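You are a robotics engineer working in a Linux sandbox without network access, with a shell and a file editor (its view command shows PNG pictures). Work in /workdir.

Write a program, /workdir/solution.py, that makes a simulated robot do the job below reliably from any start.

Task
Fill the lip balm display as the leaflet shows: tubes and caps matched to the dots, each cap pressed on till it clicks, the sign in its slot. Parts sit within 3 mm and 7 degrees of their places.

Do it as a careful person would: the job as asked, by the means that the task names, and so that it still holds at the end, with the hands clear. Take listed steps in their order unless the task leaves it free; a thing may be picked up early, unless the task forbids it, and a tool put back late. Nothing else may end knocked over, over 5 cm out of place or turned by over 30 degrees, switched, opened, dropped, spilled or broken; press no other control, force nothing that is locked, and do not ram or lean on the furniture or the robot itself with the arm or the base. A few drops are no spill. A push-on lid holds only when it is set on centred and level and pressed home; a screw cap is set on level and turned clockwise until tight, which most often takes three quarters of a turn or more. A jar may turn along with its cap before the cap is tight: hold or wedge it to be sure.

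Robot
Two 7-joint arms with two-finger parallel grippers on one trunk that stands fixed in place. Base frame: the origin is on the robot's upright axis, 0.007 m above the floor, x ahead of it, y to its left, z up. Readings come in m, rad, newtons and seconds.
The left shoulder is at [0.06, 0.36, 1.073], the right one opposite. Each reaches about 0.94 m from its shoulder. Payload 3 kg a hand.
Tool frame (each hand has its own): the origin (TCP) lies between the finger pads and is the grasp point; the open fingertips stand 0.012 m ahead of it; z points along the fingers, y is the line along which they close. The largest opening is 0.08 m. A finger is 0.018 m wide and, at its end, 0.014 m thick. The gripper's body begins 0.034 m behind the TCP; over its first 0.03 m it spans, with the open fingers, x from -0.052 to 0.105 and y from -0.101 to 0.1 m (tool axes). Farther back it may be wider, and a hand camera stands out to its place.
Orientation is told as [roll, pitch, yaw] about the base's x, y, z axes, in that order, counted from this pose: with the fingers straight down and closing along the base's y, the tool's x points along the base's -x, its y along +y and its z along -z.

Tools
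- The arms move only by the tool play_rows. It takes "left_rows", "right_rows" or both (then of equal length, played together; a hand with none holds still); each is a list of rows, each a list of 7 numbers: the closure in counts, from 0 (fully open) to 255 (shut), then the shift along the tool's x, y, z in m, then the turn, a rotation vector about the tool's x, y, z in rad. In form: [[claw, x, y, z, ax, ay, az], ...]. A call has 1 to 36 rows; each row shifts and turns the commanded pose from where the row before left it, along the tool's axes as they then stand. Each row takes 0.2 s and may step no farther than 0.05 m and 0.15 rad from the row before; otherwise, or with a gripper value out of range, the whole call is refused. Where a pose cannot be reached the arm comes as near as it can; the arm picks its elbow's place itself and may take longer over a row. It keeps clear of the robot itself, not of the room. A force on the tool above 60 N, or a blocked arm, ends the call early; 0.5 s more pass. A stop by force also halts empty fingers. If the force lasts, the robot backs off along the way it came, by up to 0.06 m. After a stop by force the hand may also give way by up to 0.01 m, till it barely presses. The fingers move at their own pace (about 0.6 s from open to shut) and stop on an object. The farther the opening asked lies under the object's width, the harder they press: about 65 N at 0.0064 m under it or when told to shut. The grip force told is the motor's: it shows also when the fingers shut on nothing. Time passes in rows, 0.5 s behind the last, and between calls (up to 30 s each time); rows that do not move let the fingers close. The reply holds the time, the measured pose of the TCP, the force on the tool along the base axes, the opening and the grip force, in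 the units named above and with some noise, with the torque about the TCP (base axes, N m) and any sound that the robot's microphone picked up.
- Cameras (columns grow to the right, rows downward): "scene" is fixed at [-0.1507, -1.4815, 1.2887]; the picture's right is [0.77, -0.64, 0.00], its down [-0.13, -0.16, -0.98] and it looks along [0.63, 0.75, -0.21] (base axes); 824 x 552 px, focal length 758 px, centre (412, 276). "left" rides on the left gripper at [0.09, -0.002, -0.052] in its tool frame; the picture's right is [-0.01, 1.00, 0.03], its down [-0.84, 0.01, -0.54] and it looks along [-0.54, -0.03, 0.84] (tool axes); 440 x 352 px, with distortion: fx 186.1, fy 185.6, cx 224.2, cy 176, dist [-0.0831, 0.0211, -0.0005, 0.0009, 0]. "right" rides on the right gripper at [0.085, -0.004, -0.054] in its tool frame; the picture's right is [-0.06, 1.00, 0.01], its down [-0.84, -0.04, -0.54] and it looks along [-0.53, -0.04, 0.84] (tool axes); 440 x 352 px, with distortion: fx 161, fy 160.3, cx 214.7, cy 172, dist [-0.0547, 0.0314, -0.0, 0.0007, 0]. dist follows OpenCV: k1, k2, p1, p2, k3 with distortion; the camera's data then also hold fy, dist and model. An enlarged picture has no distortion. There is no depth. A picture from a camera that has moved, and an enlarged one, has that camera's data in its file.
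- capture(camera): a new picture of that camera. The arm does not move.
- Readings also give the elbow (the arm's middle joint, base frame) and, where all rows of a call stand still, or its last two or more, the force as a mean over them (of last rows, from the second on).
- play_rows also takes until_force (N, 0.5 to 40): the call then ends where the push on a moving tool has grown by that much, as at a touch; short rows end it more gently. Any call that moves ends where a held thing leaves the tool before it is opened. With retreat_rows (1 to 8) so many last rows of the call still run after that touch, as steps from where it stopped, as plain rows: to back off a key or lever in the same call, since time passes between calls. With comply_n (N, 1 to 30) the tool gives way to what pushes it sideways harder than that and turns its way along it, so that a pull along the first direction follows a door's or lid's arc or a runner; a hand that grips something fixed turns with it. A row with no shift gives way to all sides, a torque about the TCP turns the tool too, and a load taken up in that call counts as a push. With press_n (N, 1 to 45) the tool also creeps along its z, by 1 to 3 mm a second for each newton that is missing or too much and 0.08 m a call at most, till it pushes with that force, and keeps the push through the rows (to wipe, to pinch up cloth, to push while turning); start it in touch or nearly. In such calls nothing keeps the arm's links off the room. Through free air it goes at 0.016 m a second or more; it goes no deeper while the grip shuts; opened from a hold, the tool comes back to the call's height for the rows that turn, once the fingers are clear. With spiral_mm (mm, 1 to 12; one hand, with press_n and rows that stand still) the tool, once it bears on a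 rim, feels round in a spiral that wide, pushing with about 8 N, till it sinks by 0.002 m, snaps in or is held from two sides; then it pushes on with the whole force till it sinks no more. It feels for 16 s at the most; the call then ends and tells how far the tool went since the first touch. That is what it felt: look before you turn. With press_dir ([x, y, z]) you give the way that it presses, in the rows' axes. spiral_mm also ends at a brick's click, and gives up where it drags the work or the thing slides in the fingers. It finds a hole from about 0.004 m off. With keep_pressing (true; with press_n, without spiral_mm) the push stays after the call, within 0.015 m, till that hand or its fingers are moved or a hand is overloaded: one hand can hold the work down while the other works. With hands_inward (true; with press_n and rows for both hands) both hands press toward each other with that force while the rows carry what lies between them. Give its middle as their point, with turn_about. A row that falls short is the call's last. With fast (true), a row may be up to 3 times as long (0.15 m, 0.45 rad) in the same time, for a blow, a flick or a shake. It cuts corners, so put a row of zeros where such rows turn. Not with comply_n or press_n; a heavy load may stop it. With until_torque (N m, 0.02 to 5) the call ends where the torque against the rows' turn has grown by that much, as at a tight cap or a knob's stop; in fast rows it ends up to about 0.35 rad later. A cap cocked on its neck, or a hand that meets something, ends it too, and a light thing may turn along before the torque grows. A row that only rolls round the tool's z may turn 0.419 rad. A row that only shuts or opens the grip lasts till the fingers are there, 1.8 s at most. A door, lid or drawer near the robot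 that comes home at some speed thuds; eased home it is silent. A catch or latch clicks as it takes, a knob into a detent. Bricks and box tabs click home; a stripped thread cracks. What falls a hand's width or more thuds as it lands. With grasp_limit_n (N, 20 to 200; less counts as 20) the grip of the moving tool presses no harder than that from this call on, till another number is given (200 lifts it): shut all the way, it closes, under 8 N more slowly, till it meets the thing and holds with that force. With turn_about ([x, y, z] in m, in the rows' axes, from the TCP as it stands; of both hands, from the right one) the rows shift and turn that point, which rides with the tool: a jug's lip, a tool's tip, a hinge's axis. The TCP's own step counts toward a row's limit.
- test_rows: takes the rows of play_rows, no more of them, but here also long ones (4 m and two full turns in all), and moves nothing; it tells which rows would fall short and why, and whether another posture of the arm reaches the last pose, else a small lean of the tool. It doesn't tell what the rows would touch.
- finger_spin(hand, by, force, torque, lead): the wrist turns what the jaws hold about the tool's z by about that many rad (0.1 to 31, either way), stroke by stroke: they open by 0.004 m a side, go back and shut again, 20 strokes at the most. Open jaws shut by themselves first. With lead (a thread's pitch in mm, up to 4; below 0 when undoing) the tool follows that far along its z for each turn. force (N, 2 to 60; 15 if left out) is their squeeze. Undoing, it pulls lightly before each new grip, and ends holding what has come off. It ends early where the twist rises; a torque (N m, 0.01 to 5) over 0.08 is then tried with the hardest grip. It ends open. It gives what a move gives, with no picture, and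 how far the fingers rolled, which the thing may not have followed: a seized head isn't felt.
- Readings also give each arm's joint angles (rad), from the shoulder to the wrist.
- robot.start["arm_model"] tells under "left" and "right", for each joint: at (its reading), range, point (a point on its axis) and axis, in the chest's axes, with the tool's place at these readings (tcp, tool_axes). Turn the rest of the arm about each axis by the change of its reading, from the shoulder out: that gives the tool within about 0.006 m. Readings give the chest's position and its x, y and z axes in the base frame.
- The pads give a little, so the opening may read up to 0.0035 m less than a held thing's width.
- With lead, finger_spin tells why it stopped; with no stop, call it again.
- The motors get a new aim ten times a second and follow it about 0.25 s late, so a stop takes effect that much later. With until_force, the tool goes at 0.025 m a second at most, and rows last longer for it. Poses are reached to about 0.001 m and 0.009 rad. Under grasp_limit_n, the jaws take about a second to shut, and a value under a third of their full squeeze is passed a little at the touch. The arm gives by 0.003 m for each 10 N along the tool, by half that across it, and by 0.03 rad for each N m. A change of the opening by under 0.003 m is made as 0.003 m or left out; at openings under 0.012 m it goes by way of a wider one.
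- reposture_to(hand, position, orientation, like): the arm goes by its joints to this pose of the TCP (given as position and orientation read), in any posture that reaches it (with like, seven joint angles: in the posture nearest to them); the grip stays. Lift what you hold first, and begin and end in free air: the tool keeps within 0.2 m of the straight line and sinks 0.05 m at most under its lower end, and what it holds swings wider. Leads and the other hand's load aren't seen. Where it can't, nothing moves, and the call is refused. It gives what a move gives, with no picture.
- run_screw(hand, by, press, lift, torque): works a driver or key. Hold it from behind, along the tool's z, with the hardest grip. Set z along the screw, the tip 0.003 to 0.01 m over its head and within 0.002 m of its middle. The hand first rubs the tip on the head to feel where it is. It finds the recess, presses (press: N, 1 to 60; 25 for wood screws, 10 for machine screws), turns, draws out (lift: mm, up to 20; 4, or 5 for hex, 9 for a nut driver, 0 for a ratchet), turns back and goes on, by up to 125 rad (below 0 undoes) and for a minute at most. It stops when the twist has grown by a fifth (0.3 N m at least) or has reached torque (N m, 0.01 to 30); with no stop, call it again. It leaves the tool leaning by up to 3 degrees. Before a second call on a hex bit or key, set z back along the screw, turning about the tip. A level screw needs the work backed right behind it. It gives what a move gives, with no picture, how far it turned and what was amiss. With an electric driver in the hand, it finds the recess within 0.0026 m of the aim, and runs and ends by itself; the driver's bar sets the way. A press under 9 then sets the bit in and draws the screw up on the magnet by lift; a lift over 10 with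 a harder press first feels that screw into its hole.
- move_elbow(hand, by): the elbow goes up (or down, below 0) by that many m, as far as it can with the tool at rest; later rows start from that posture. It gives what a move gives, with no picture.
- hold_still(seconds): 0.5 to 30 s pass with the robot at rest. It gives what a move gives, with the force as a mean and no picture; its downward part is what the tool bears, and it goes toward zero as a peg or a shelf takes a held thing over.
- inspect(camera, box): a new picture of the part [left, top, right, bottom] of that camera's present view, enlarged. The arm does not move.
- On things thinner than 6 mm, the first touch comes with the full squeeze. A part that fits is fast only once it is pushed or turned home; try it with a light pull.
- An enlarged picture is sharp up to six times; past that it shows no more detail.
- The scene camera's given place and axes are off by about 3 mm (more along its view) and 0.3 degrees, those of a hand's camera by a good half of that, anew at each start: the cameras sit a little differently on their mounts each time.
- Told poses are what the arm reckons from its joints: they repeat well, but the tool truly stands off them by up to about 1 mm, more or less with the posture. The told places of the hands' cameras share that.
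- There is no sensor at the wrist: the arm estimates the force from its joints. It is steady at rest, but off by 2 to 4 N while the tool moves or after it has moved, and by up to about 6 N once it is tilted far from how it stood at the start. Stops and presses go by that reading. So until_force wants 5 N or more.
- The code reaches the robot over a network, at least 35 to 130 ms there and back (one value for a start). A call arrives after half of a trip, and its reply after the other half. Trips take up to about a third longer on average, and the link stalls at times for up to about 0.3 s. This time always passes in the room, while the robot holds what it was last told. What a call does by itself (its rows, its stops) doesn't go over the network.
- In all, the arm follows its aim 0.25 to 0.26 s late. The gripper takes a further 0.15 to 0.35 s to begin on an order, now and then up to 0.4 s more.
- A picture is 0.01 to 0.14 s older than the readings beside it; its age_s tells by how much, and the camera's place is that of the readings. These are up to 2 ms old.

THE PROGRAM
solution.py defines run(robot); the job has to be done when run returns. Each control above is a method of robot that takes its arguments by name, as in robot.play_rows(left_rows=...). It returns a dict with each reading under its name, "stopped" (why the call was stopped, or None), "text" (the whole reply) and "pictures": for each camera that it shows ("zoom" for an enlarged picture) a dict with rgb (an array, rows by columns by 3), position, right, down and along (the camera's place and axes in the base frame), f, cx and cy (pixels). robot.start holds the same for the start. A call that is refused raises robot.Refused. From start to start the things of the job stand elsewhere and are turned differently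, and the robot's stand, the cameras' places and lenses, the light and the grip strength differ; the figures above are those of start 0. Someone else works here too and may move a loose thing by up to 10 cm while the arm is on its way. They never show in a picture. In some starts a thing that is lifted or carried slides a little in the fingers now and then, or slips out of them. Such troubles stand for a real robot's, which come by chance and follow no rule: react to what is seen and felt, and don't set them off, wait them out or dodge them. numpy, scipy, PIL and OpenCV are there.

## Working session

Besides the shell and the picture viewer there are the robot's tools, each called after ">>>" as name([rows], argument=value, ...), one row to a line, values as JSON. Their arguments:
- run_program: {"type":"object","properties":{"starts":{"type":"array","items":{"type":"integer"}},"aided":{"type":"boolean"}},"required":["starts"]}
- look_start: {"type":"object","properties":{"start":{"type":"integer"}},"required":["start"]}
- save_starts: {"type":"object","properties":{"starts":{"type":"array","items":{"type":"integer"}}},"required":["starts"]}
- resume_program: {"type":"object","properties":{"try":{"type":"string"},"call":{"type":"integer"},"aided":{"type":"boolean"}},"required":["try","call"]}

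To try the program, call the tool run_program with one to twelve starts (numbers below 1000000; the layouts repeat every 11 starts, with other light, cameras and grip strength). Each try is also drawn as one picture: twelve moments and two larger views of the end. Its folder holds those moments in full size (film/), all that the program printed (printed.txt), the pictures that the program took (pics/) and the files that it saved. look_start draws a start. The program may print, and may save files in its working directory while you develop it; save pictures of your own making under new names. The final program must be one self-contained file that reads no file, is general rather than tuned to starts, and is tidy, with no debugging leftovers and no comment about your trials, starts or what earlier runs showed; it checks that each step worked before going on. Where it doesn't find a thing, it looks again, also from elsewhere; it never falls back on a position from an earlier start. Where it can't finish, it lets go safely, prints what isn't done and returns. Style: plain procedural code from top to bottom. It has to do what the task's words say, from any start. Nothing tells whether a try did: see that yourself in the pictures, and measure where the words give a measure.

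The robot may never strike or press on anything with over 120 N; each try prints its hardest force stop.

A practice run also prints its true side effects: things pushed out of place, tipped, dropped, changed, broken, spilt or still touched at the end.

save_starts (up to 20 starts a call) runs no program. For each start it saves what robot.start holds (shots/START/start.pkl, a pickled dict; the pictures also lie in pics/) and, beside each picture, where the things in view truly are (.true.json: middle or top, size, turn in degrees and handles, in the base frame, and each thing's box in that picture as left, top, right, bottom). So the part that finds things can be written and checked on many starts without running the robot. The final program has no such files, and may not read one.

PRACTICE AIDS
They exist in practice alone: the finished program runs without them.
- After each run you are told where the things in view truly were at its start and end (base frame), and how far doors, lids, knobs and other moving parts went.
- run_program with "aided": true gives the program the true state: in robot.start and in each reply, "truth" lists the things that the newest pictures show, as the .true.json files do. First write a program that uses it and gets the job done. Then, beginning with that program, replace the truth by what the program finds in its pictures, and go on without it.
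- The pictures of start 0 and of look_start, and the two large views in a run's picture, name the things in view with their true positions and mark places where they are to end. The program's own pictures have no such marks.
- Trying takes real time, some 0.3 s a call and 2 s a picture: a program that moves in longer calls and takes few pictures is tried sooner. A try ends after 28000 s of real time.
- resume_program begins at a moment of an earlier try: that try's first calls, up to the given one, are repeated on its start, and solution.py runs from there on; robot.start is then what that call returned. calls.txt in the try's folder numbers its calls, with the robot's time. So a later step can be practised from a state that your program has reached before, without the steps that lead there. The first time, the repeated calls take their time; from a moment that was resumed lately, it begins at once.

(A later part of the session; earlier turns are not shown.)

```bash
cd /workdir && cat src/p1_head.py src/p2_world.py src/p3_motion.py
```

```text
"""Fill the lip balm display: back row tubes, their caps, front row tubes, their caps, then the sign.

Everything is found with the two hand cameras.  Known shapes are fitted to the edges in enlarged
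pictures, grasps are chosen for reach and clearance, and each step is looked at or felt afterwards.
A step that goes wrong raises RuntimeError; the robot then lets go safely, looks again and repeats it.

A pose is a pair (position, axes).  A thing is named by a pair (kind, colour).
"""
from itertools import chain, combinations, product

import cv2
import numpy as np
from scipy.spatial.transform import Rotation

MM = 0.001
DEG = np.pi / 180
UP = np.array([0.0, 0.0, 1.0])
FINGERS_DOWN = np.diag([-1.0, 1.0, -1.0])

# Colours as (hue in degrees, half width of the hue band, saturation from, saturation to).
COLOURS = {
    "red": (354, 17, 0.48, 1.1), "orange": (28, 12, 0.56, 1.1), "yellow": (53, 12, 0.52, 1.1),
    "green": (142, 32, 0.27, 1.1), "blue": (213, 17, 0.36, 1.1), "purple": (260, 22, 0.27, 1.1),
    "pink": (330, 28, 0.20, 0.48), "stripe": (160, 32, 0.17, 1.1),
}
BACK_ROW = ("red", "orange", "yellow", "green")
FRONT_ROW = ("blue", "purple", "pink")
SIGN, STAND = ("sign", "stripe"), ("stand", "wooden")
LEAFLET_STEPS = [[(kind, colour) for colour in row] for row in (BACK_ROW, FRONT_ROW) for kind in ("tube", "cap")]
LEAFLET_STEPS.append([SIGN])

# The kit's nominal shapes in mm.  All of them are multiplied by one scale, which is measured.
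# Stand frame: x toward its back, y to the left, z up from the mat.
HOLES = {"red": (10, 66, 47), "orange": (10, 22, 47), "yellow": (10, -22, 47), "green": (10, -66, 47),
         "blue": (-34, 44, 32), "purple": (-34, 0, 32), "pink": (-34, -44, 32)}
HOLE_RADIUS, HOLE_DEPTH, DOT_RADIUS, DOT_AHEAD = 8.45, 20.0, 4.0, 16.3
STAND_BLOCKS = (((-60, -90, 0), (60, 90, 32)), ((-14, -90, 0), (32.6, 90, 47)), ((38.2, -79, 0), (57.8, 79, 59)))
SLOT_X, SLOT_TOP, SLOT_DEPTH, SLOT_HALF_WIDTH, SLOT_HALF_LENGTH = 48.0, 59.0, 18.0, 2.8, 71.0
TUBE_RADIUS, TUBE_BODY, TUBE_LENGTH, FOOT_CHAMFER, NECK_RADIUS, NECK_CHAMFER = 8.05, 50.0, 64.0, 1.0, 6.7, 1.4
CAP_RADIUS, CAP_LENGTH, CAP_CHAMFER, CAP_PROUD = 8.25, 19.5, 1.0, 2.0
SIGN_HALF_LENGTH, SIGN_HEIGHT, SIGN_STRIPE, SIGN_THICKNESS = 70.0, 88.0, 6.0, 2.0
RADIUS = {"tube": TUBE_RADIUS, "cap": CAP_RADIUS, "sign": SIGN_THICKNESS / 2}
LENGTH = {"tube": TUBE_LENGTH, "cap": CAP_LENGTH, "sign": SIGN_HEIGHT}
COLOURED_LENGTH = {"tube": TUBE_BODY, "cap": CAP_LENGTH}

# The hand in the tool frame, in mm.  A finger's y counts from its pad's face.
PAD_HALF_WIDTH, PAD_BACK, PAD_FRONT, PAD_THICKNESS, PAD_MIDDLE = 8.7, -5.27, 10.27, 10.15, 3.4
FINGER_BOXES = (((-9, 0, -6), (9, 14.5, 12.2)), ((-10, 4, -15), (10, 21, -6)), ((-11, 8, -34), (11, 26.5, -15)))
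BODY_BOXES = (((-15, -101, -46), (15, 101, -34)), ((-22, -103, -110), (22, 103, -46)),
              ((-50, -90, -230), (50, 90, -110)), ((-52, -16, -80), (-27, 16, -36)), ((20, -6, -88), (72, 6, -58)))

# Grasps: the pads' height on a standing and on a fallen part (nominal mm), and how much wider the fingers open.
GRASP_HEIGHTS = {"tube": (44, 49), "cap": (14,)}
FALLEN_HEIGHTS = {"tube": (44, 37, 29, 21, 13, 6), "cap": (14, 9)}
PICK_SPARE, RELEASE_SPARE, SIGN_OPENING, SIGN_PICK_OPENING = 8 * MM, 5 * MM, 22 * MM, 34 * MM
PINCH_HEIGHT, HANDOVER_COST = SIGN_HEIGHT - 16.0, 5.0

# Where the hands go (x, |y|, z) to search the work top, with the band of x that they look at from there
# and any turn and tilt in degrees, and the corners of the area in which things are looked for.
LOOKOUTS = (((0.63, 0.16, 1.02), (0.67, 0.92)), ((0.73, 0.28, 1.0), (0.67, 0.92)), ((0.54, 0.20, 1.03), (0.49, 0.76)),
            ((0.77, 0.20, 1.0), (0.76, 0.96), 170, -15), ((0.64, 0.42, 1.04), (0.55, 0.95)))
WORK_AREA = (0.45, -0.62), (0.96, 0.62)

# How far an arm's two long links may be stretched; they span 0.719 m.
REACH = 0.712

arms = {}
world = {}


# ---------------------------------------------------------------- geometry

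def unit(vectors):
    return vectors / np.maximum(np.linalg.norm(vectors, axis=-1, keepdims=True), 1e-12)


def turn(rotation_vector):
    return Rotation.from_rotvec(rotation_vector).as_matrix()


def yawed(angle):
    cos, sin = np.cos(angle), np.sin(angle)
    return np.array([[cos, -sin, 0.0], [sin, cos, 0.0], [0.0, 0.0, 1.0]])


def yaw_of(axes):
    return np.arctan2(axes[1, 0], axes[0, 0])


def wrap(angle):
    return (angle + np.pi) % (2 * np.pi) - np.pi


def angle_between(a, b):
    return np.arctan2(np.linalg.norm(np.cross(a, b)), a @ b)


def rotation_between(a, b):
    """The shortest turn that takes direction a to direction b; a half turn goes about x."""
    return turn(unit(np.cross(a, b) + (1e-10, 0, 0)) * angle_between(a, b))


def direction(slant, heading):
    """The direction that leans from upright by slant, toward heading."""
    return np.array([np.sin(slant) * np.cos(heading), np.sin(slant) * np.sin(heading), np.cos(slant)])


def axes_along(axis):
    """Axes that have this direction as their z, and a level y."""
    return rotation_between(UP, axis) @ yawed(np.arctan2(axis[1], axis[0]))


def is_upright(pose):
    return pose[1][2, 2] > np.cos(10 * DEG)


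def tool_axes(yaw, tilt=0.0):
    """Fingers down and closing level, then tilted about the closing line; above zero lowers the camera."""
    return yawed(yaw) @ turn([0.0, -tilt, 0.0]) @ FINGERS_DOWN


def size(nominal_mm):
    return np.asarray(nominal_mm, float) * MM * world["scale"]


def placed(pose, nominal_mm):
    """A point of a thing, given in the thing's own nominal millimetres, in the base frame."""
    return pose[0] + size(nominal_mm) @ pose[1].T


def shifted(pose, by):
    return pose[0] + by, pose[1]


def drawn_back(tool, distance):
    return shifted(tool, -distance * tool[1][:, 2])


def turned_about(pose, point, rotation_vector):
    change = turn(rotation_vector)
    return point + change @ (pose[0] - point), change @ pose[1]


def in_frame(frame, pose):
    return frame[1].T @ (pose[0] - frame[0]), frame[1].T @ pose[1]


def from_frame(frame, pose):
    return frame[0] + frame[1] @ pose[0], frame[1] @ pose[1]


def tool_holding(pose, in_hand):
    """Where the tool is when the thing that it holds is at this pose."""
    axes = pose[1] @ in_hand[1].T
    return pose[0] - axes @ in_hand[0], axes


def corners(low, high):
    return np.array(list(product(*zip(low, high))), float)


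def gaps_to(boxes, points):
    """Each point's distance from the nearest of these boxes."""
    outside = np.maximum(np.maximum(boxes[:, 0] - points[:, None], points[:, None] - boxes[:, 1]), 0)
    return np.sqrt(np.sum(outside ** 2, axis=2).min(axis=1))


def lowest_corner(boxes, normal):
    return np.min(boxes * normal, axis=1).sum(axis=1).min()


def middle_of(thing, pose):
    return placed(pose, (0, 0, LENGTH[thing[0]] / 2))


def lowest(part, pose):
    """The height of a tube's or a cap's lowest point."""
    along, across = abs(pose[1][2, 2]), np.linalg.norm(pose[1][:2, 2])
    return middle_of(part, pose)[2] - size(LENGTH[part[0]] / 2 * along + RADIUS[part[0]] * across)


def named(thing):
    return thing[0] if thing in (SIGN, STAND) else f"{thing[1]} {thing[0]}"


# ---------------------------------------------------------------- what stands where
# world["loose"] holds the poses of the things that lie about, world["done"] names those in their places.

def seat_of(thing):
    """A thing's pose in the finished display."""
    if thing == SIGN:
        point = (SLOT_X, 0, SLOT_TOP - SLOT_DEPTH)
    else:
        point = np.add(HOLES[thing[1]], (0, 0, TUBE_BODY * (thing[0] == "cap") - HOLE_DEPTH))
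    return placed(world["stand"], point), world["stand"][1]


def held_pose(arm):
    return from_frame(arm["at"], arm["in_hand"])


def known_poses():
    poses = {**world["loose"], **{thing: seat_of(thing) for thing in world["done"]}}
    for arm in arms.values():
        if arm["held"]:
            poses[arm["held"]] = held_pose(arm)
    return poses


def bounds_of(thing):
    """The corners of a thing's bounding box in its own nominal millimetres."""
    if thing == STAND:
        return corners(STAND_BLOCKS[0][0], (*STAND_BLOCKS[0][1][:2], SLOT_TOP))
    radius = RADIUS[thing[0]]
    half = SIGN_HALF_LENGTH if thing == SIGN else radius
    return corners((-radius, -half, 0), (radius, half, LENGTH[thing[0]]))


def solids(*left_out):
    """The known things as beads (x, y, z, radius) for the round ones and boxes (pose, low, high) for the rest."""
    beads, boxes = [np.zeros((0, 4))], []
    if world["stand"] and STAND not in left_out:
        boxes += [(world["stand"], size(low), size(high)) for low, high in STAND_BLOCKS]
    for thing, pose in known_poses().items():
        if thing == SIGN and thing not in left_out:
            boxes.append((pose, *size(bounds_of(SIGN)[[0, -1]])))
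        elif thing not in left_out:
            levels = np.linspace(5.5, LENGTH[thing[0]] - 5.5, int(LENGTH[thing[0]] / 6))
            centres = placed(pose, levels[:, None] * UP)
            beads.append(np.c_[centres, np.full(len(levels), size(RADIUS[thing[0]]))])
    return np.concatenate(beads), boxes


def box_spots(pose, low, high, spacing, radius=0.0):
    """Rows of (x, y, z, radius) that cover a box's faces."""
    steps = (np.linspace(*each) for each in zip(low, high, ((high - low) / spacing).astype(int) + 2))
    points = np.stack(np.meshgrid(*steps), axis=-1).reshape(-1, 3)
    points = pose[0] + points[np.any((points == low) | (points == high), axis=1)] @ pose[1].T
    return np.c_[points, np.full(len(points), radius)]


def obstacles(near, *left_out):
    """The known things around a point as rows of (x, y, z, radius)."""
    beads, boxes = solids(*left_out)
    spots = np.concatenate([beads] + [box_spots(*box, (0.006, 0.006, 0.01)) for box in boxes])
    return spots[(np.linalg.norm(spots[:, :2] - near[:2], axis=1) < 0.19) & (spots[:, 2] > world["mat"] + MM)]


def hand_boxes(width):
    """The fingers (the first six) and the hand's body as boxes (low, high) in the tool frame."""
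    finger = np.multiply(FINGER_BOXES, MM) + [0, width / 2, 0]
    return np.concatenate([finger, np.sort(finger * [1, -1, 1], axis=1), np.multiply(BODY_BOXES, MM)])


def boxes_with_camera(arm, width):
    camera = arm["camera_place"] + (0.004, 0, -0.005)
    return np.concatenate([hand_boxes(width), [[camera - 0.015, camera + 0.015]]])


def hidden_test(*left_out):
    """A function that tells which points a view cannot see for the hands and the other known things."""
    beads, boxes = solids(*left_out)

    def hidden(view, points):
        sight, to_beads = points - view["eye"], beads[:, :3] - view["eye"]
        distance = np.linalg.norm(sight, axis=1, keepdims=True)
        along = sight / distance @ to_beads.T
        near = np.sum(to_beads ** 2, axis=1) - along ** 2 < (beads[:, 3] + 0.5 * MM) ** 2
        poses, lows, highs = zip(*boxes, *view["hands"])
        origins, axes = (np.array(each) for each in zip(*poses))
        starts, ways = (view["eye"] - origins)[:, None] @ axes, sight @ axes + 1e-9
        a, b = (np.array(lows)[:, None] - starts) / ways, (np.array(highs)[:, None] - starts) / ways
        enters, leaves = np.minimum(a, b).max(axis=2), np.maximum(a, b).min(axis=2)
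        return (np.any(near & (along > 0) & (along < distance + 4 * MM), axis=1)
                | np.any((enters < leaves) & (leaves > 0) & (enters < 0.995), axis=0))

    return hidden


def support_height(points):
    """The height of the mat or the stand under each point."""
    local = (points - world["stand"][0]) @ world["stand"][1]
    height = np.zeros(len(points))
    for low, high in size(STAND_BLOCKS):
        height[np.all((local[:, :2] > low[:2]) & (local[:, :2] < high[:2]), axis=1)] = high[2]
    return world["mat"] + height


# ---------------------------------------------------------------- moving the arms
# An arm's "aim" is its commanded pose, "at" its measured one.  "held" names the thing in its fingers,
# and "in_hand" is that thing's pose in the tool frame.

def note(reply):
    for name, arm in arms.items():
        axes = Rotation.from_euler("xyz", reply[name + "_orientation"]).as_matrix() @ FINGERS_DOWN
        arm["at"] = np.array(reply[name + "_position"], float), axes
        arm["width"], arm["force"] = reply[name + "_width"], np.array(reply[name + "_ft_force"], float)
        arm["joints"] = np.array(reply[name + "_joint angles"], float)
    world["clicks"] += "snap" in reply["text"] or "click" in reply["text"]


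def start_arms(robot):
    start = robot.start
    for name, side in (("left", 1), ("right", -1)):
        shoulder = np.add(start["chest position"], start["arm_model"][name]["point"][0])
        arms[name] = {"name": name, "side": side, "shoulder": shoulder, "claw": 0, "held": None,
                      "white": np.ones(3), "camera_shift": np.zeros(3)}
    note(start)
    for name, arm in arms.items():
        picture = start["pictures"][name]
        arm["aim"], arm["first_joints"] = arm["at"], arm["joints"]
        arm["camera_place"], arm["camera_axes"] = in_frame(arm["at"], camera_pose(picture))
        arm["lens"] = np.array([[picture["f"], 0, picture["cx"]],
                                [0, picture.get("fy", picture["f"]), picture["cy"]], [0, 0, 1]], float)
        arm["distortion"] = np.array(picture.get("dist", [0] * 5), float)
        arm["picture_size"] = np.array(picture["rgb"].shape[1::-1])


def other_arm(arm):
    return arms["left" if arm["name"] == "right" else "right"]


def innermost_first():
    """The arms in the order in which they can leave without being in each other's way."""
    return sorted(arms.values(), key=lambda arm: arm["side"] * arm["at"][0][1])


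def play(robot, arm, poses, step=0.046, still=0, **options):
    """Move through the poses in rows no longer than step.  Returns why the arm stopped early, or None."""
    rows, here = [], arm["aim"]
    for pose in poses:
        shift, turning = pose[0] - here[0], Rotation.from_matrix(here[1].T @ pose[1]).as_rotvec()
        count = int(max(np.linalg.norm(shift) / step, np.linalg.norm(turning) / 0.14)) + 1
        for i in range(count):
            axes = here[1] @ turn(turning * i / count)
            rows.append([arm["claw"], *(shift @ axes / count).tolist(), *(turning / count).tolist()])
        here = pose
    rows += [[arm["claw"], 0, 0, 0, 0, 0, 0]] * still
    arm["aim"] = here
    for first in range(0, len(rows), 36):
        reply = robot.play_rows(**{arm["name"] + "_rows": rows[first:first + 36]}, **options)
        note(reply)
        if reply["stopped"]:
            break
    if reply["stopped"] or np.linalg.norm(arm["force"]) < 7:
        if np.linalg.norm(arm["at"][0] - here[0]) > 0.6 * MM:
            arm["aim"] = arm["at"][0], here[1]
        if Rotation.from_matrix(here[1].T @ arm["at"][1]).magnitude() > 0.025:
            arm["aim"] = arm["at"]
    if arm["held"] and (arm["width"] < 0.3 * size(RADIUS[arm["held"][0]]) or "left the tool" in reply["text"]):
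        lost, arm["held"] = arm["held"], None
        raise RuntimeError(f"the {named(lost)} is no longer between the fingers")
    return reply["stopped"]


def move(robot, arm, poses, step=0.046):
    """A move through free air, which ends at rest on the last pose."""
    for _ in range(3):
        stopped = play(robot, arm, poses, step, still=2)
        if stopped:
            raise RuntimeError(f"the {arm['name']} arm was stopped: {stopped}")
        miss = np.linalg.norm(arm["at"][0] - poses[-1][0])
        if miss < 1.5 * MM:
            return
        poses = poses[-1:]
    if miss > 5 * MM:
        raise RuntimeError(f"the {arm['name']} arm fell {miss / MM:.0f} mm short")


def lower_till_touch(robot, arm, distance, force):
    """Go straight down by at most this distance.  Returns whether something was touched."""
    return bool(play(robot, arm, [shifted(arm["aim"], -distance * UP)], 0.004, until_force=force))


def rise(robot, arm, distance):
    move(robot, arm, [shifted(arm["aim"], distance * UP)], 0.02)


def wrist_turn(arm, pose):
    """The tool's turn about its own axis as the middle of the wrist's range and the angle from there."""
    outward = pose[0] - arm["shoulder"]
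    middle = np.arctan2(outward[1], outward[0]) - arm["side"] * 45 * DEG
    level = rotation_between(pose[1][:, 2], -UP) @ pose[1] @ FINGERS_DOWN
    return middle, wrap(yaw_of(level) - middle)


def stretch(arm, point, pointing):
    """How far the arm's two long links must reach for this place of the tool."""
    wrist = point - 0.207 * pointing - arm["shoulder"]
    along = wrist @ pointing
    return np.hypot(np.sqrt(max(wrist @ wrist - along ** 2, 0)) - 0.088, along)


def raised_to(arm, pose, height):
    """The pose lifted to this height, and drawn toward the shoulder if it would be out of reach there."""
    pose = shifted(pose, max(height - pose[0][2], 0) * UP)
    for _ in range(25):
        if stretch(arm, pose[0], pose[1][:, 2]) > REACH:
            pose = shifted(pose, 0.003 * unit((arm["shoulder"] - pose[0]) * (1, 1, 0)))
    return pose


def lifted_clear(arm, pose):
    """The pose lifted so far that the hand and its load pass over whatever stands near it."""
    thing = arm["held"]
    if thing in (None, SIGN):
        hanging = np.linalg.norm(arm["in_hand"][0]) if thing else 0.045
        return raised_to(arm, pose, world["mat"] + (0.15 if thing or SIGN in world["done"] else 0.12) + hanging)
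    hand = [box_spots(pose, *box, 0.04)[:, :3] for box in boxes_with_camera(arm, arm["width"])]
    points = np.concatenate(hand + [placed(from_frame(pose, arm["in_hand"]), bounds_of(thing))])
    spots = obstacles(pose[0], thing)
    near = np.linalg.norm(points[:, None, :2] - spots[:, :2], axis=2) < 0.04
    tallest = np.max(near * (spots[:, 2] + spots[:, 3]), axis=1, initial=world["mat"] + size(TUBE_LENGTH))
    return raised_to(arm, pose, pose[0][2] + np.max(tallest - points[:, 2]) + 0.014)


def travel(robot, arm, pose):
    """Go up till clear and across to above the pose, turning the wrist the way that it can."""
    step = 0.025 if arm["held"] else 0.045
    start, end = lifted_clear(arm, arm["aim"]), lifted_clear(arm, pose)
    first, last = sum(wrist_turn(arm, start)), sum(wrist_turn(arm, end))
    turning = abs(last - first) + angle_between(start[1][:, 2], end[1][:, 2])
    count = int(max(np.linalg.norm(end[0] - start[0]) / step, turning / 0.135)) + 1
    path = [raised_to(arm, arm["aim"], min(arm["aim"][0][2] + 0.04, start[0][2])), start, start]
    for share in np.arange(1, count) / count:
        pointing = unit(start[1][:, 2] + share * (end[1][:, 2] - start[1][:, 2]))
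        axes = rotation_between(-UP, pointing) @ tool_axes(first + share * (last - first))
        path.append(lifted_clear(arm, (start[0] + share * (end[0] - start[0]), axes)))
    move(robot, arm, path + [end], step + MM)


def is_wound_up(arm):
    """Whether the shoulder's and the upper arm's turning joints have drifted against each other."""
    return np.abs(arm["joints"][[0, 2]]).max() > 1.2


def park(robot, arm):
    """Take the hand out to its side, and bring a wound-up arm back to an easy posture there."""
    place = np.array([0.60, arm["side"] * 0.43, 1.04])
    if np.linalg.norm(arm["at"][0] - place) > 0.01:
        travel(robot, arm, (place, tool_axes(0)))
    if is_wound_up(arm):
        note(robot.reposture_to(hand=arm["name"], position=place.tolist(), orientation=[0, 0, 0],
                                like=arm["first_joints"].tolist()))
        arm["aim"] = arm["at"]


def claw_for(width):
    return int(np.clip(round(255 * (1 - width / 0.08)), 0, 255))


def make_ready(robot, arm, width):
    """Clear the way for this arm, whose fingers will go to this opening on its next move."""
    park(robot, other_arm(arm))
    if is_wound_up(arm):
        park(robot, arm)
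    arm["claw"] = claw_for(width)


def set_fingers(robot, arm, width, **options):
    """Open or shut the fingers where the hand stands and wait till they are there."""
    arm["claw"] = claw_for(width)
    for _ in range(4):
        before = arm["width"]
        play(robot, arm, [], still=3, **options)
        if abs(arm["width"] - width) < 1.5 * MM or abs(arm["width"] - before) < 0.3 * MM:
            break
```

```bash
cd /workdir && cat src/p4_vision.py
```

```text
# ---------------------------------------------------------------- pictures

def camera_pose(picture):
    left, _, right = np.linalg.svd(np.array([picture["right"], picture["down"], picture["along"]], float).T)
    return np.array(picture["position"], float), left @ right


def make_view(arm, picture):
    """A picture with its corrected camera, where the hands were at that moment, and its colours."""
    camera = camera_pose(picture)
    tool = tool_holding(camera, (arm["camera_place"], arm["camera_axes"]))
    view = {"eye": camera[0] + tool[1] @ arm["camera_shift"], "axes": camera[1], "f": float(picture["f"]),
            "centre": np.array([picture["cx"], picture["cy"]], float), "arm": arm, "tool": tool,
            "hands": [(each["at"], *box) for each in arms.values()
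                      for box in hand_boxes(each["width"] + (0 if each["held"] else 2 * MM))],
            "raw": cv2.GaussianBlur(picture["rgb"].astype(np.float32), (0, 0), 0.8)}
    set_colours(view)
    return view


def set_colours(view):
    view["rgb"] = view["raw"] / np.float32(view["arm"]["white"])
    view["hsv"], view["maps"] = cv2.cvtColor(view["rgb"], cv2.COLOR_RGB2HSV), {}


def look(robot, arm, points, margin=0.01):
    """An enlarged picture from the hand's camera that frames these points with a margin (m) around them."""
    eye, axes = from_frame(arm["at"], (arm["camera_place"], arm["camera_axes"]))
    local = (np.reshape(points, (-1, 3)) - eye) @ axes
    depth = np.maximum(local[:, 2:], 0.02)
    flat = np.clip(np.concatenate([local[:, :2] - margin, local[:, :2] + margin]) / np.tile(depth, (2, 1)), -1.4, 1.4)
    pixels = cv2.projectPoints(np.c_[flat, np.ones(len(flat))], np.zeros(3), np.zeros(3),
                               arm["lens"], arm["distortion"])[0][:, 0]
    full = arm["picture_size"]
    low, high = np.clip(pixels.min(axis=0), 0, full), np.clip(pixels.max(axis=0), 0, full)
    half = full / 2 * np.clip(np.max((high - low) / full), 0.17, 0.99)
    middle = np.clip((low + high) / 2, half, full - half)
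    reply = robot.inspect(camera=arm["name"], box=np.r_[middle - half, middle + half].astype(int).tolist())
    return make_view(arm, reply["pictures"]["zoom"])


def project(view, points):
    local = (points - view["eye"]) @ view["axes"]
    return view["centre"] + view["f"] * local[..., :2] / np.maximum(local[..., 2:], 0.005)


def rays(view, pixels):
    flat = (np.asarray(pixels, float) - view["centre"]) / view["f"]
    return np.concatenate([flat, np.ones_like(flat[..., :1])], axis=-1) @ view["axes"].T


def on_level(view, pixels, height):
    ray = rays(view, pixels)
    return view["eye"] + ray * ((height - view["eye"][2]) / np.minimum(ray[..., 2:], -0.01))


def pixels_per_metre(view, point):
    return view["f"] / max((point - view["eye"]) @ view["axes"][:, 2], 0.01)


def in_picture(view, pixels, margin=0):
    height, width = view["rgb"].shape[:2]
    return np.all((pixels >= margin) & (pixels <= np.array([width, height]) - 1 - margin), axis=-1)


def sample(image, pixels):
    pixels = np.float32(pixels)
    return cv2.remap(image, pixels[..., 0], pixels[..., 1], cv2.INTER_LINEAR, borderMode=cv2.BORDER_REPLICATE)


def colour_map(view, colour):
    """How well each pixel matches one of the kit's colours, from 0 to 1."""
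    if colour not in view["maps"]:
        hue, half_width, least, most = COLOURS[colour]
        h, s, v = cv2.split(view["hsv"])
        off = np.abs((h - hue + 180) % 360 - 180)
        match = np.clip((half_width - off) / 6 + 0.5, 0, 1) * np.clip((s - least) / 0.14 + 0.5, 0, 1)
        view["maps"][colour] = match * np.clip((most - s) / 0.06 + 0.5, 0, 1) * np.clip((v - 12) / 12, 0, 1)
    return view["maps"][colour]


def colour_mask(view, colour):
    """The pixels of a colour, leaving out broad areas such as a wooden top of a similar shade."""
    if (colour, "mask") not in view["maps"]:
        mask = colour_map(view, colour) > 0.5
        if colour in ("orange", "yellow"):
            span = int(0.04 * view["f"] / max(view["eye"][2] - world["mat"], 0.1)) | 1
            saturation = view["hsv"][..., 1]
            broad = cv2.morphologyEx(cv2.medianBlur(saturation, 5), cv2.MORPH_OPEN, np.ones((span, span), np.uint8))
            mask &= saturation > broad + 0.1
        view["maps"][colour, "mask"] = cv2.morphologyEx(np.uint8(mask), cv2.MORPH_OPEN, np.ones((2, 2), np.uint8))
    return view["maps"][colour, "mask"]


def blobs(view, colour, least=6):
    """The connected patches of a colour, each as an array of pixels."""
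    count, labels, stats, _ = cv2.connectedComponentsWithStats(colour_mask(view, colour))
    biggest = sorted(range(1, count), key=lambda i: -stats[i, cv2.CC_STAT_AREA])[:25]
    return [np.argwhere(labels == i)[:, ::-1].astype(float) for i in biggest if stats[i, cv2.CC_STAT_AREA] >= least]


def balance_white(view):
    """Take the pale mat, which fills most of the work area, as the camera's white."""
    height, width = view["raw"].shape[:2]
    spots = on_level(view, np.dstack(np.meshgrid(np.arange(width), np.arange(height))), world["mat"])
    pixels = view["raw"][(np.abs(spots[..., 0] - 0.76) < 0.1) & (np.abs(spots[..., 1]) < 0.3)]
    palest = pixels.min(axis=1)
    white = np.median(pixels[palest >= np.median(palest)], axis=0)
    view["arm"]["white"] = white / white.mean()
    set_colours(view)


# ---------------------------------------------------------------- fitting outlines to edges
# An outline is a list of strokes (points, outward directions, what lies inside, directions along it).
# What lies inside is a colour's name, "dark", "light" or "any".

def line(start, end, outward, inside, count):
    points = np.linspace(start, end, count)
    return points, np.tile(outward, (count, 1)), inside, np.tile(unit(points[-1] - points[0]), (count, 1))


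def arc(centre, a, b, radius, angles, inside, outward=None):
    spokes = np.cos(angles)[:, None] * a + np.sin(angles)[:, None] * b
    along = -np.sin(angles)[:, None] * a + np.cos(angles)[:, None] * b
    return centre + radius * spokes, spokes if outward is None else np.broadcast_to(outward, spokes.shape), inside, along


def find_edges(view, pixels, normals, inside, reach, sheen):
    """Along each normal, the offset in pixels of the best edge of the wanted kind, and whether there is one.

    A glossy part may show its colour only from sheen pixels inside its edge.
    """
    steps = np.arange(-np.ceil(reach) - 3, np.ceil(reach) + 3.1, 0.5)
    track = pixels[:, None] + steps[:, None] * normals[:, None]
    side = normals[:, None, ::-1] * [1.2, -1.2]
    strip = (sample(view["rgb"], track) + sample(view["rgb"], track + side) + sample(view["rgb"], track - side)) / 3
    change = strip[:, 8:-4] - strip[:, 4:-8]
    strength = np.linalg.norm(change, axis=2)
    if inside in COLOURS:
        deep, within, beyond = (sample(colour_map(view, inside), track[:, 6:-6] + away * normals[:, None])
                                for away in (-sheen, -3, 3))
        fitting = np.clip(np.maximum(deep, within) - beyond, 0, 1)
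    elif inside == "any":
        fitting = np.ones_like(strength)
    else:
        fitting = (change.sum(axis=2) > 0) == (inside == "dark")
    offsets = steps[6:-6]
    peak = np.zeros_like(strength, bool)
    peak[:, 1:-1] = (strength[:, 1:-1] >= strength[:, :-2]) & (strength[:, 1:-1] > strength[:, 2:])
    contrast = strength / (strip[:, 6:-6].mean(axis=2) + 40)
    score = peak * fitting * np.minimum(contrast, 0.5) * (contrast > 0.045) * np.exp(-0.7 * (offsets / reach) ** 2)
    best = np.clip(score.argmax(axis=1), 1, len(offsets) - 2)
    rows = np.arange(len(best))
    before, at, after = strength[rows, best - 1], strength[rows, best], strength[rows, best + 1]
    fine = np.clip((after - before) / np.maximum(2 * (2 * at - before - after), 1e-6), -1, 1)
    return offsets[best] + 0.5 * fine, score[rows, best] > 0.015


def match_outline(view, strokes, reach, hidden):
    """For the outline's points: the normals, the edges' places, which are in sight and which have an edge."""
    points, outward, along = (np.concatenate([stroke[i] for stroke in strokes]) for i in (0, 1, 3))
    insides = np.concatenate([[stroke[2]] * len(stroke[0]) for stroke in strokes])
    pixels = project(view, points)
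    normals = unit(project(view, points + 1e-4 * along) - pixels)[:, ::-1] * [1, -1]
    normals *= np.where(np.sum(normals * (project(view, points + 1e-4 * outward) - pixels), axis=1) < 0, -1, 1)[:, None]
    in_sight = in_picture(view, pixels, 4) & ~hidden(view, points)
    offsets, found = np.zeros(len(points)), np.zeros(len(points), bool)
    sheen = max(1.5 * MM * pixels_per_metre(view, points[0]), 3)
    for inside in set(insides[in_sight]):
        chosen = in_sight & (insides == inside)
        offsets[chosen], found[chosen] = find_edges(view, pixels[chosen], normals[chosen], inside, reach, sheen)
    return normals, pixels + offsets[:, None] * normals, in_sight, found


def fit_outline(views, outline, spread, search, hidden):
    """Adjust the numbers that outline(numbers, view) takes, from zero, till it lies on the pictures' edges.

    spread says how far each number is expected to be off, search how far (m) to look for edges at first.
    Returns the numbers, the share of the visible outline that lies on an edge, and that many points.
    """
    spread = np.asarray(spread, float)
    free = np.flatnonzero(spread > 0)
    numbers = np.zeros(len(spread))

    def pixels_of(values, view):
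        return project(view, np.concatenate([stroke[0] for stroke in outline(values, view)]))

    for narrowing in (1.0, 0.7, 0.45, 0.25, 0.1, 0.0):
        misses, slopes, widths, visible = [], [], [], 0
        for view in views:
            strokes = outline(numbers, view)
            # Misses count in pixels, or in quarter millimetres where the pixels are finer than that.
            pixel = 1 / pixels_per_metre(view, strokes[0][0][0])
            grain = max(0.25 * MM / pixel, 1.0)
            reach = float(np.clip(search * narrowing / pixel / grain, 3, 45))
            normals, edges, in_sight, found = match_outline(view, strokes, reach * grain, hidden)
            normals, now = normals / grain, pixels_of(numbers, view)
            moved = [pixels_of(numbers + 0.01 * spread * (np.arange(len(spread)) == i), view) for i in free]
            slopes.append(np.array([100 * np.sum(normals * (then - now), axis=1) for then in moved]).T[found])
            misses.append(np.sum(normals * (edges - now), axis=1)[found])
            widths.append(np.full(found.sum(), reach))
            visible += in_sight.sum()
        miss, slope, width = np.concatenate(misses), np.concatenate(slopes), np.concatenate(widths)
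        step = np.zeros(len(free))
        for tightening in (0.6, 0.4, 0.25, 0.15, 0.1):
            tolerance = np.maximum(width * tightening, 0.7)
            weight = 1 / (1 + ((miss - slope @ step) / tolerance) ** 2) ** 2 / np.maximum(tolerance, 1.0) ** 2
            step = np.linalg.solve((slope.T * weight) @ slope + np.eye(len(free)),
                                   (slope.T * weight) @ miss - numbers[free] / spread[free])
        numbers[free] += step * spread[free]
    good = int(np.sum(np.abs(miss - slope @ step) < 1.3))
    return numbers, good / max(visible, 1), good


def fit_pose(views, thing, pose, shift, turning, search, pivot=(0, 0, 0)):
    """Refine a thing's pose.  shift is the expected error along the base axes, turning that about its own."""
    centre, hidden = placed(pose, pivot), hidden_test(thing, ("tube", thing[1]))
    inner = placed(pose, np.linspace(bounds_of(thing), bounds_of(thing).mean(axis=0), 3).reshape(-1, 3))
    views = [view for view in views if in_picture(view, project(view, inner)).any()]
    if not views:
        return pose, 0.0

    def adjusted(numbers):
        return shifted(turned_about(pose, centre, pose[1] @ numbers[3:]), numbers[:3])

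    spread = [*np.broadcast_to(shift, 3), *np.broadcast_to(turning, 3)]
    numbers, share, count = fit_outline(views, lambda n, view: outline_of(thing, adjusted(n), view, pose),
                                        spread, search, hidden)
    return adjusted(numbers), share if count >= 15 else 0.0


# ---------------------------------------------------------------- the shapes' outlines

def pad_outline(tool, width):
    """The pads' edges as the hand's own camera sees them."""
    strokes, x = [], PAD_HALF_WIDTH
    for side in (-1, 1):
        inner, short, outer = side * (width / 2 / MM + np.array([1.5, PAD_THICKNESS - 1, PAD_THICKNESS]))
        strokes += [line([x, outer, PAD_BACK + 1], [x, outer, PAD_FRONT - 3], [0, side, 0], "dark", 10),
                    line([-x, inner, PAD_BACK], [-x, short, PAD_BACK], [-1, 0, -1], "dark", 8),
                    line([x, inner, PAD_FRONT], [x, short, PAD_FRONT], [0, 0, 1], "dark", 8)]
    return [(tool[0] + points @ tool[1].T * MM, outward @ tool[1].T, inside, along @ tool[1].T)
            for points, outward, inside, along in strokes]


def stand_outline(pose):
    """The dots, the empty holes, the slot and the upper edges of the blocks."""
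    x, y, _ = pose[1].T
    circle = np.linspace(0, 2 * np.pi, 16, endpoint=False)
    strokes = []
    for colour, hole in HOLES.items():
        strokes.append(arc(placed(pose, hole) - size(DOT_AHEAD) * x, x, y, size(DOT_RADIUS), circle, colour))
        if ("tube", colour) not in world["done"]:
            strokes.append(arc(placed(pose, hole), x, y, size(HOLE_RADIUS), circle, "dark"))
    for (front, right, _), (back, left, top) in STAND_BLOCKS:
        ends = placed(pose, [(front, right + 5, top), (front, left - 5, top)])
        strokes.append(line(*ends, -x, "any", 12))
        for side in (left, right):
            ends = placed(pose, [(front + 3, side, top), (min(back - 3, front + 42), side, top)])
            strokes.append(line(*ends, y, "any", 5))
    for side in (-1, 1):
        edge, end = SLOT_X + side * SLOT_HALF_WIDTH, side * SLOT_HALF_LENGTH
        strokes.append(line(*placed(pose, [(edge, -68, SLOT_TOP), (edge, 68, SLOT_TOP)]), side * x, "dark", 12))
        ends = placed(pose, [(SLOT_X - 1.5, end, SLOT_TOP), (SLOT_X + 1.5, end, SLOT_TOP)])
        strokes.append(line(*ends, side * y, "dark", 3))
    return strokes


def round_outline(pose, view, radius, low, high, inside, chamfers, count):
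    """The silhouette of a cylinder that runs from low to high along the pose's z.

    chamfers tells how much each end's rim is cut back, or None to leave that end out.
    """
    axis = pose[1][:, 2]
    to_eye = view["eye"] - pose[0]
    facing = to_eye - axis * (to_eye @ axis)
    a, b = unit(facing), np.cross(axis, unit(facing))
    grazing = np.arccos(min(size(radius) / max(np.linalg.norm(facing), 1e-6), 1.0))
    strokes = []
    for side in (-1, 1):
        spoke = np.cos(grazing) * a + side * np.sin(grazing) * b
        foot = pose[0] + size(radius) * spoke
        strokes.append(line(foot + axis * size(low + 2), foot + axis * size(high - 2.5), spoke, inside, count))
    for cut, level, way in zip(chamfers, (low, high), (-1, 1)):
        if cut is not None:
            elevation = np.arctan2(way * (to_eye @ axis - size(level)), np.linalg.norm(facing))
            rim = (level - way * cut, radius) if abs(elevation) > 45 * DEG else (level, radius - cut)
            angles, shade = np.linspace(-1.0, 1.0, 11) + np.pi * (elevation > 0), inside
            if 0 < elevation < 30 * DEG:
                # At a low angle an end mirrors the room, so that its near rim shows as well as its far one.
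                angles, shade = np.r_[angles[::2], angles[1::2] + np.pi], "any"
            strokes.append(arc(pose[0] + axis * size(rim[0]), a, b, size(rim[1]), angles, shade, way * axis))
    return strokes


def tube_outline(pose, view, colour):
    axis = pose[1][:, 2]
    facing = unit(np.cross(np.cross(axis, view["eye"] - pose[0]), axis))
    collar = arc(placed(pose, (0, 0, TUBE_BODY)), facing, np.cross(axis, facing), size(NECK_RADIUS),
                 np.linspace(-0.9, 0.9, 11), colour, axis)
    body = round_outline(pose, view, TUBE_RADIUS, 0, TUBE_BODY, colour, (FOOT_CHAMFER, None), 14)
    neck = round_outline(pose, view, NECK_RADIUS, TUBE_BODY + 2, TUBE_LENGTH, "any", (None, NECK_CHAMFER), 5)
    return body + [collar] + neck


def shows_face(view, pose):
    """Whether the sign at this pose is seen from far enough round to show its green stripe."""
    return abs(unit(view["eye"] - placed(pose, (0, 0, SIGN_HEIGHT))) @ pose[1][:, 0]) > 0.3


def sign_outline(pose, view, face_on):
    """The sign's green stripe and its other edges, or, seen edge on, the sides of its bright top."""
    x, y, z = pose[1].T
    half, top, low = SIGN_HALF_LENGTH, SIGN_HEIGHT, SIGN_HEIGHT - SIGN_STRIPE
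    if not face_on:
        return [line(*placed(pose, [(face, 3 - half, top), (face, half - 3, top)]), face * x, "light", 30)
                for face in (-SIGN_THICKNESS / 2, SIGN_THICKNESS / 2)]
    face = np.sign((view["eye"] - pose[0]) @ x) * SIGN_THICKNESS / 2
    levels = (top, z, "stripe", 24), (low, -z, "stripe", 24), (0, -z, "any", 8)
    strokes = [line(*placed(pose, [(face, 2 - half, level), (face, half - 2, level)]), *rest) for level, *rest in levels]
    for side in (-1, 1):
        for start, end, inside, count in ((low + 1.5, top - 1.5, "stripe", 6), (12, low - 2, "any", 14)):
            ends = placed(pose, [(face, side * half, start), (face, side * half, end)])
            strokes.append(line(*ends, side * y, inside, count))
    return strokes


def outline_of(thing, pose, view, first_guess):
    """A tube's z runs from its foot, a cap's from its mouth, the sign's from its lower edge (x goes through it)."""
    kind, colour = thing
    if kind == "tube":
        return tube_outline(pose, view, colour)
    if kind == "cap":
        return round_outline(pose, view, CAP_RADIUS, 0, CAP_LENGTH, colour, (0, CAP_CHAMFER), 8)
    return sign_outline(pose, view, shows_face(view, first_guess)) if kind == "sign" else stand_outline(pose)
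```

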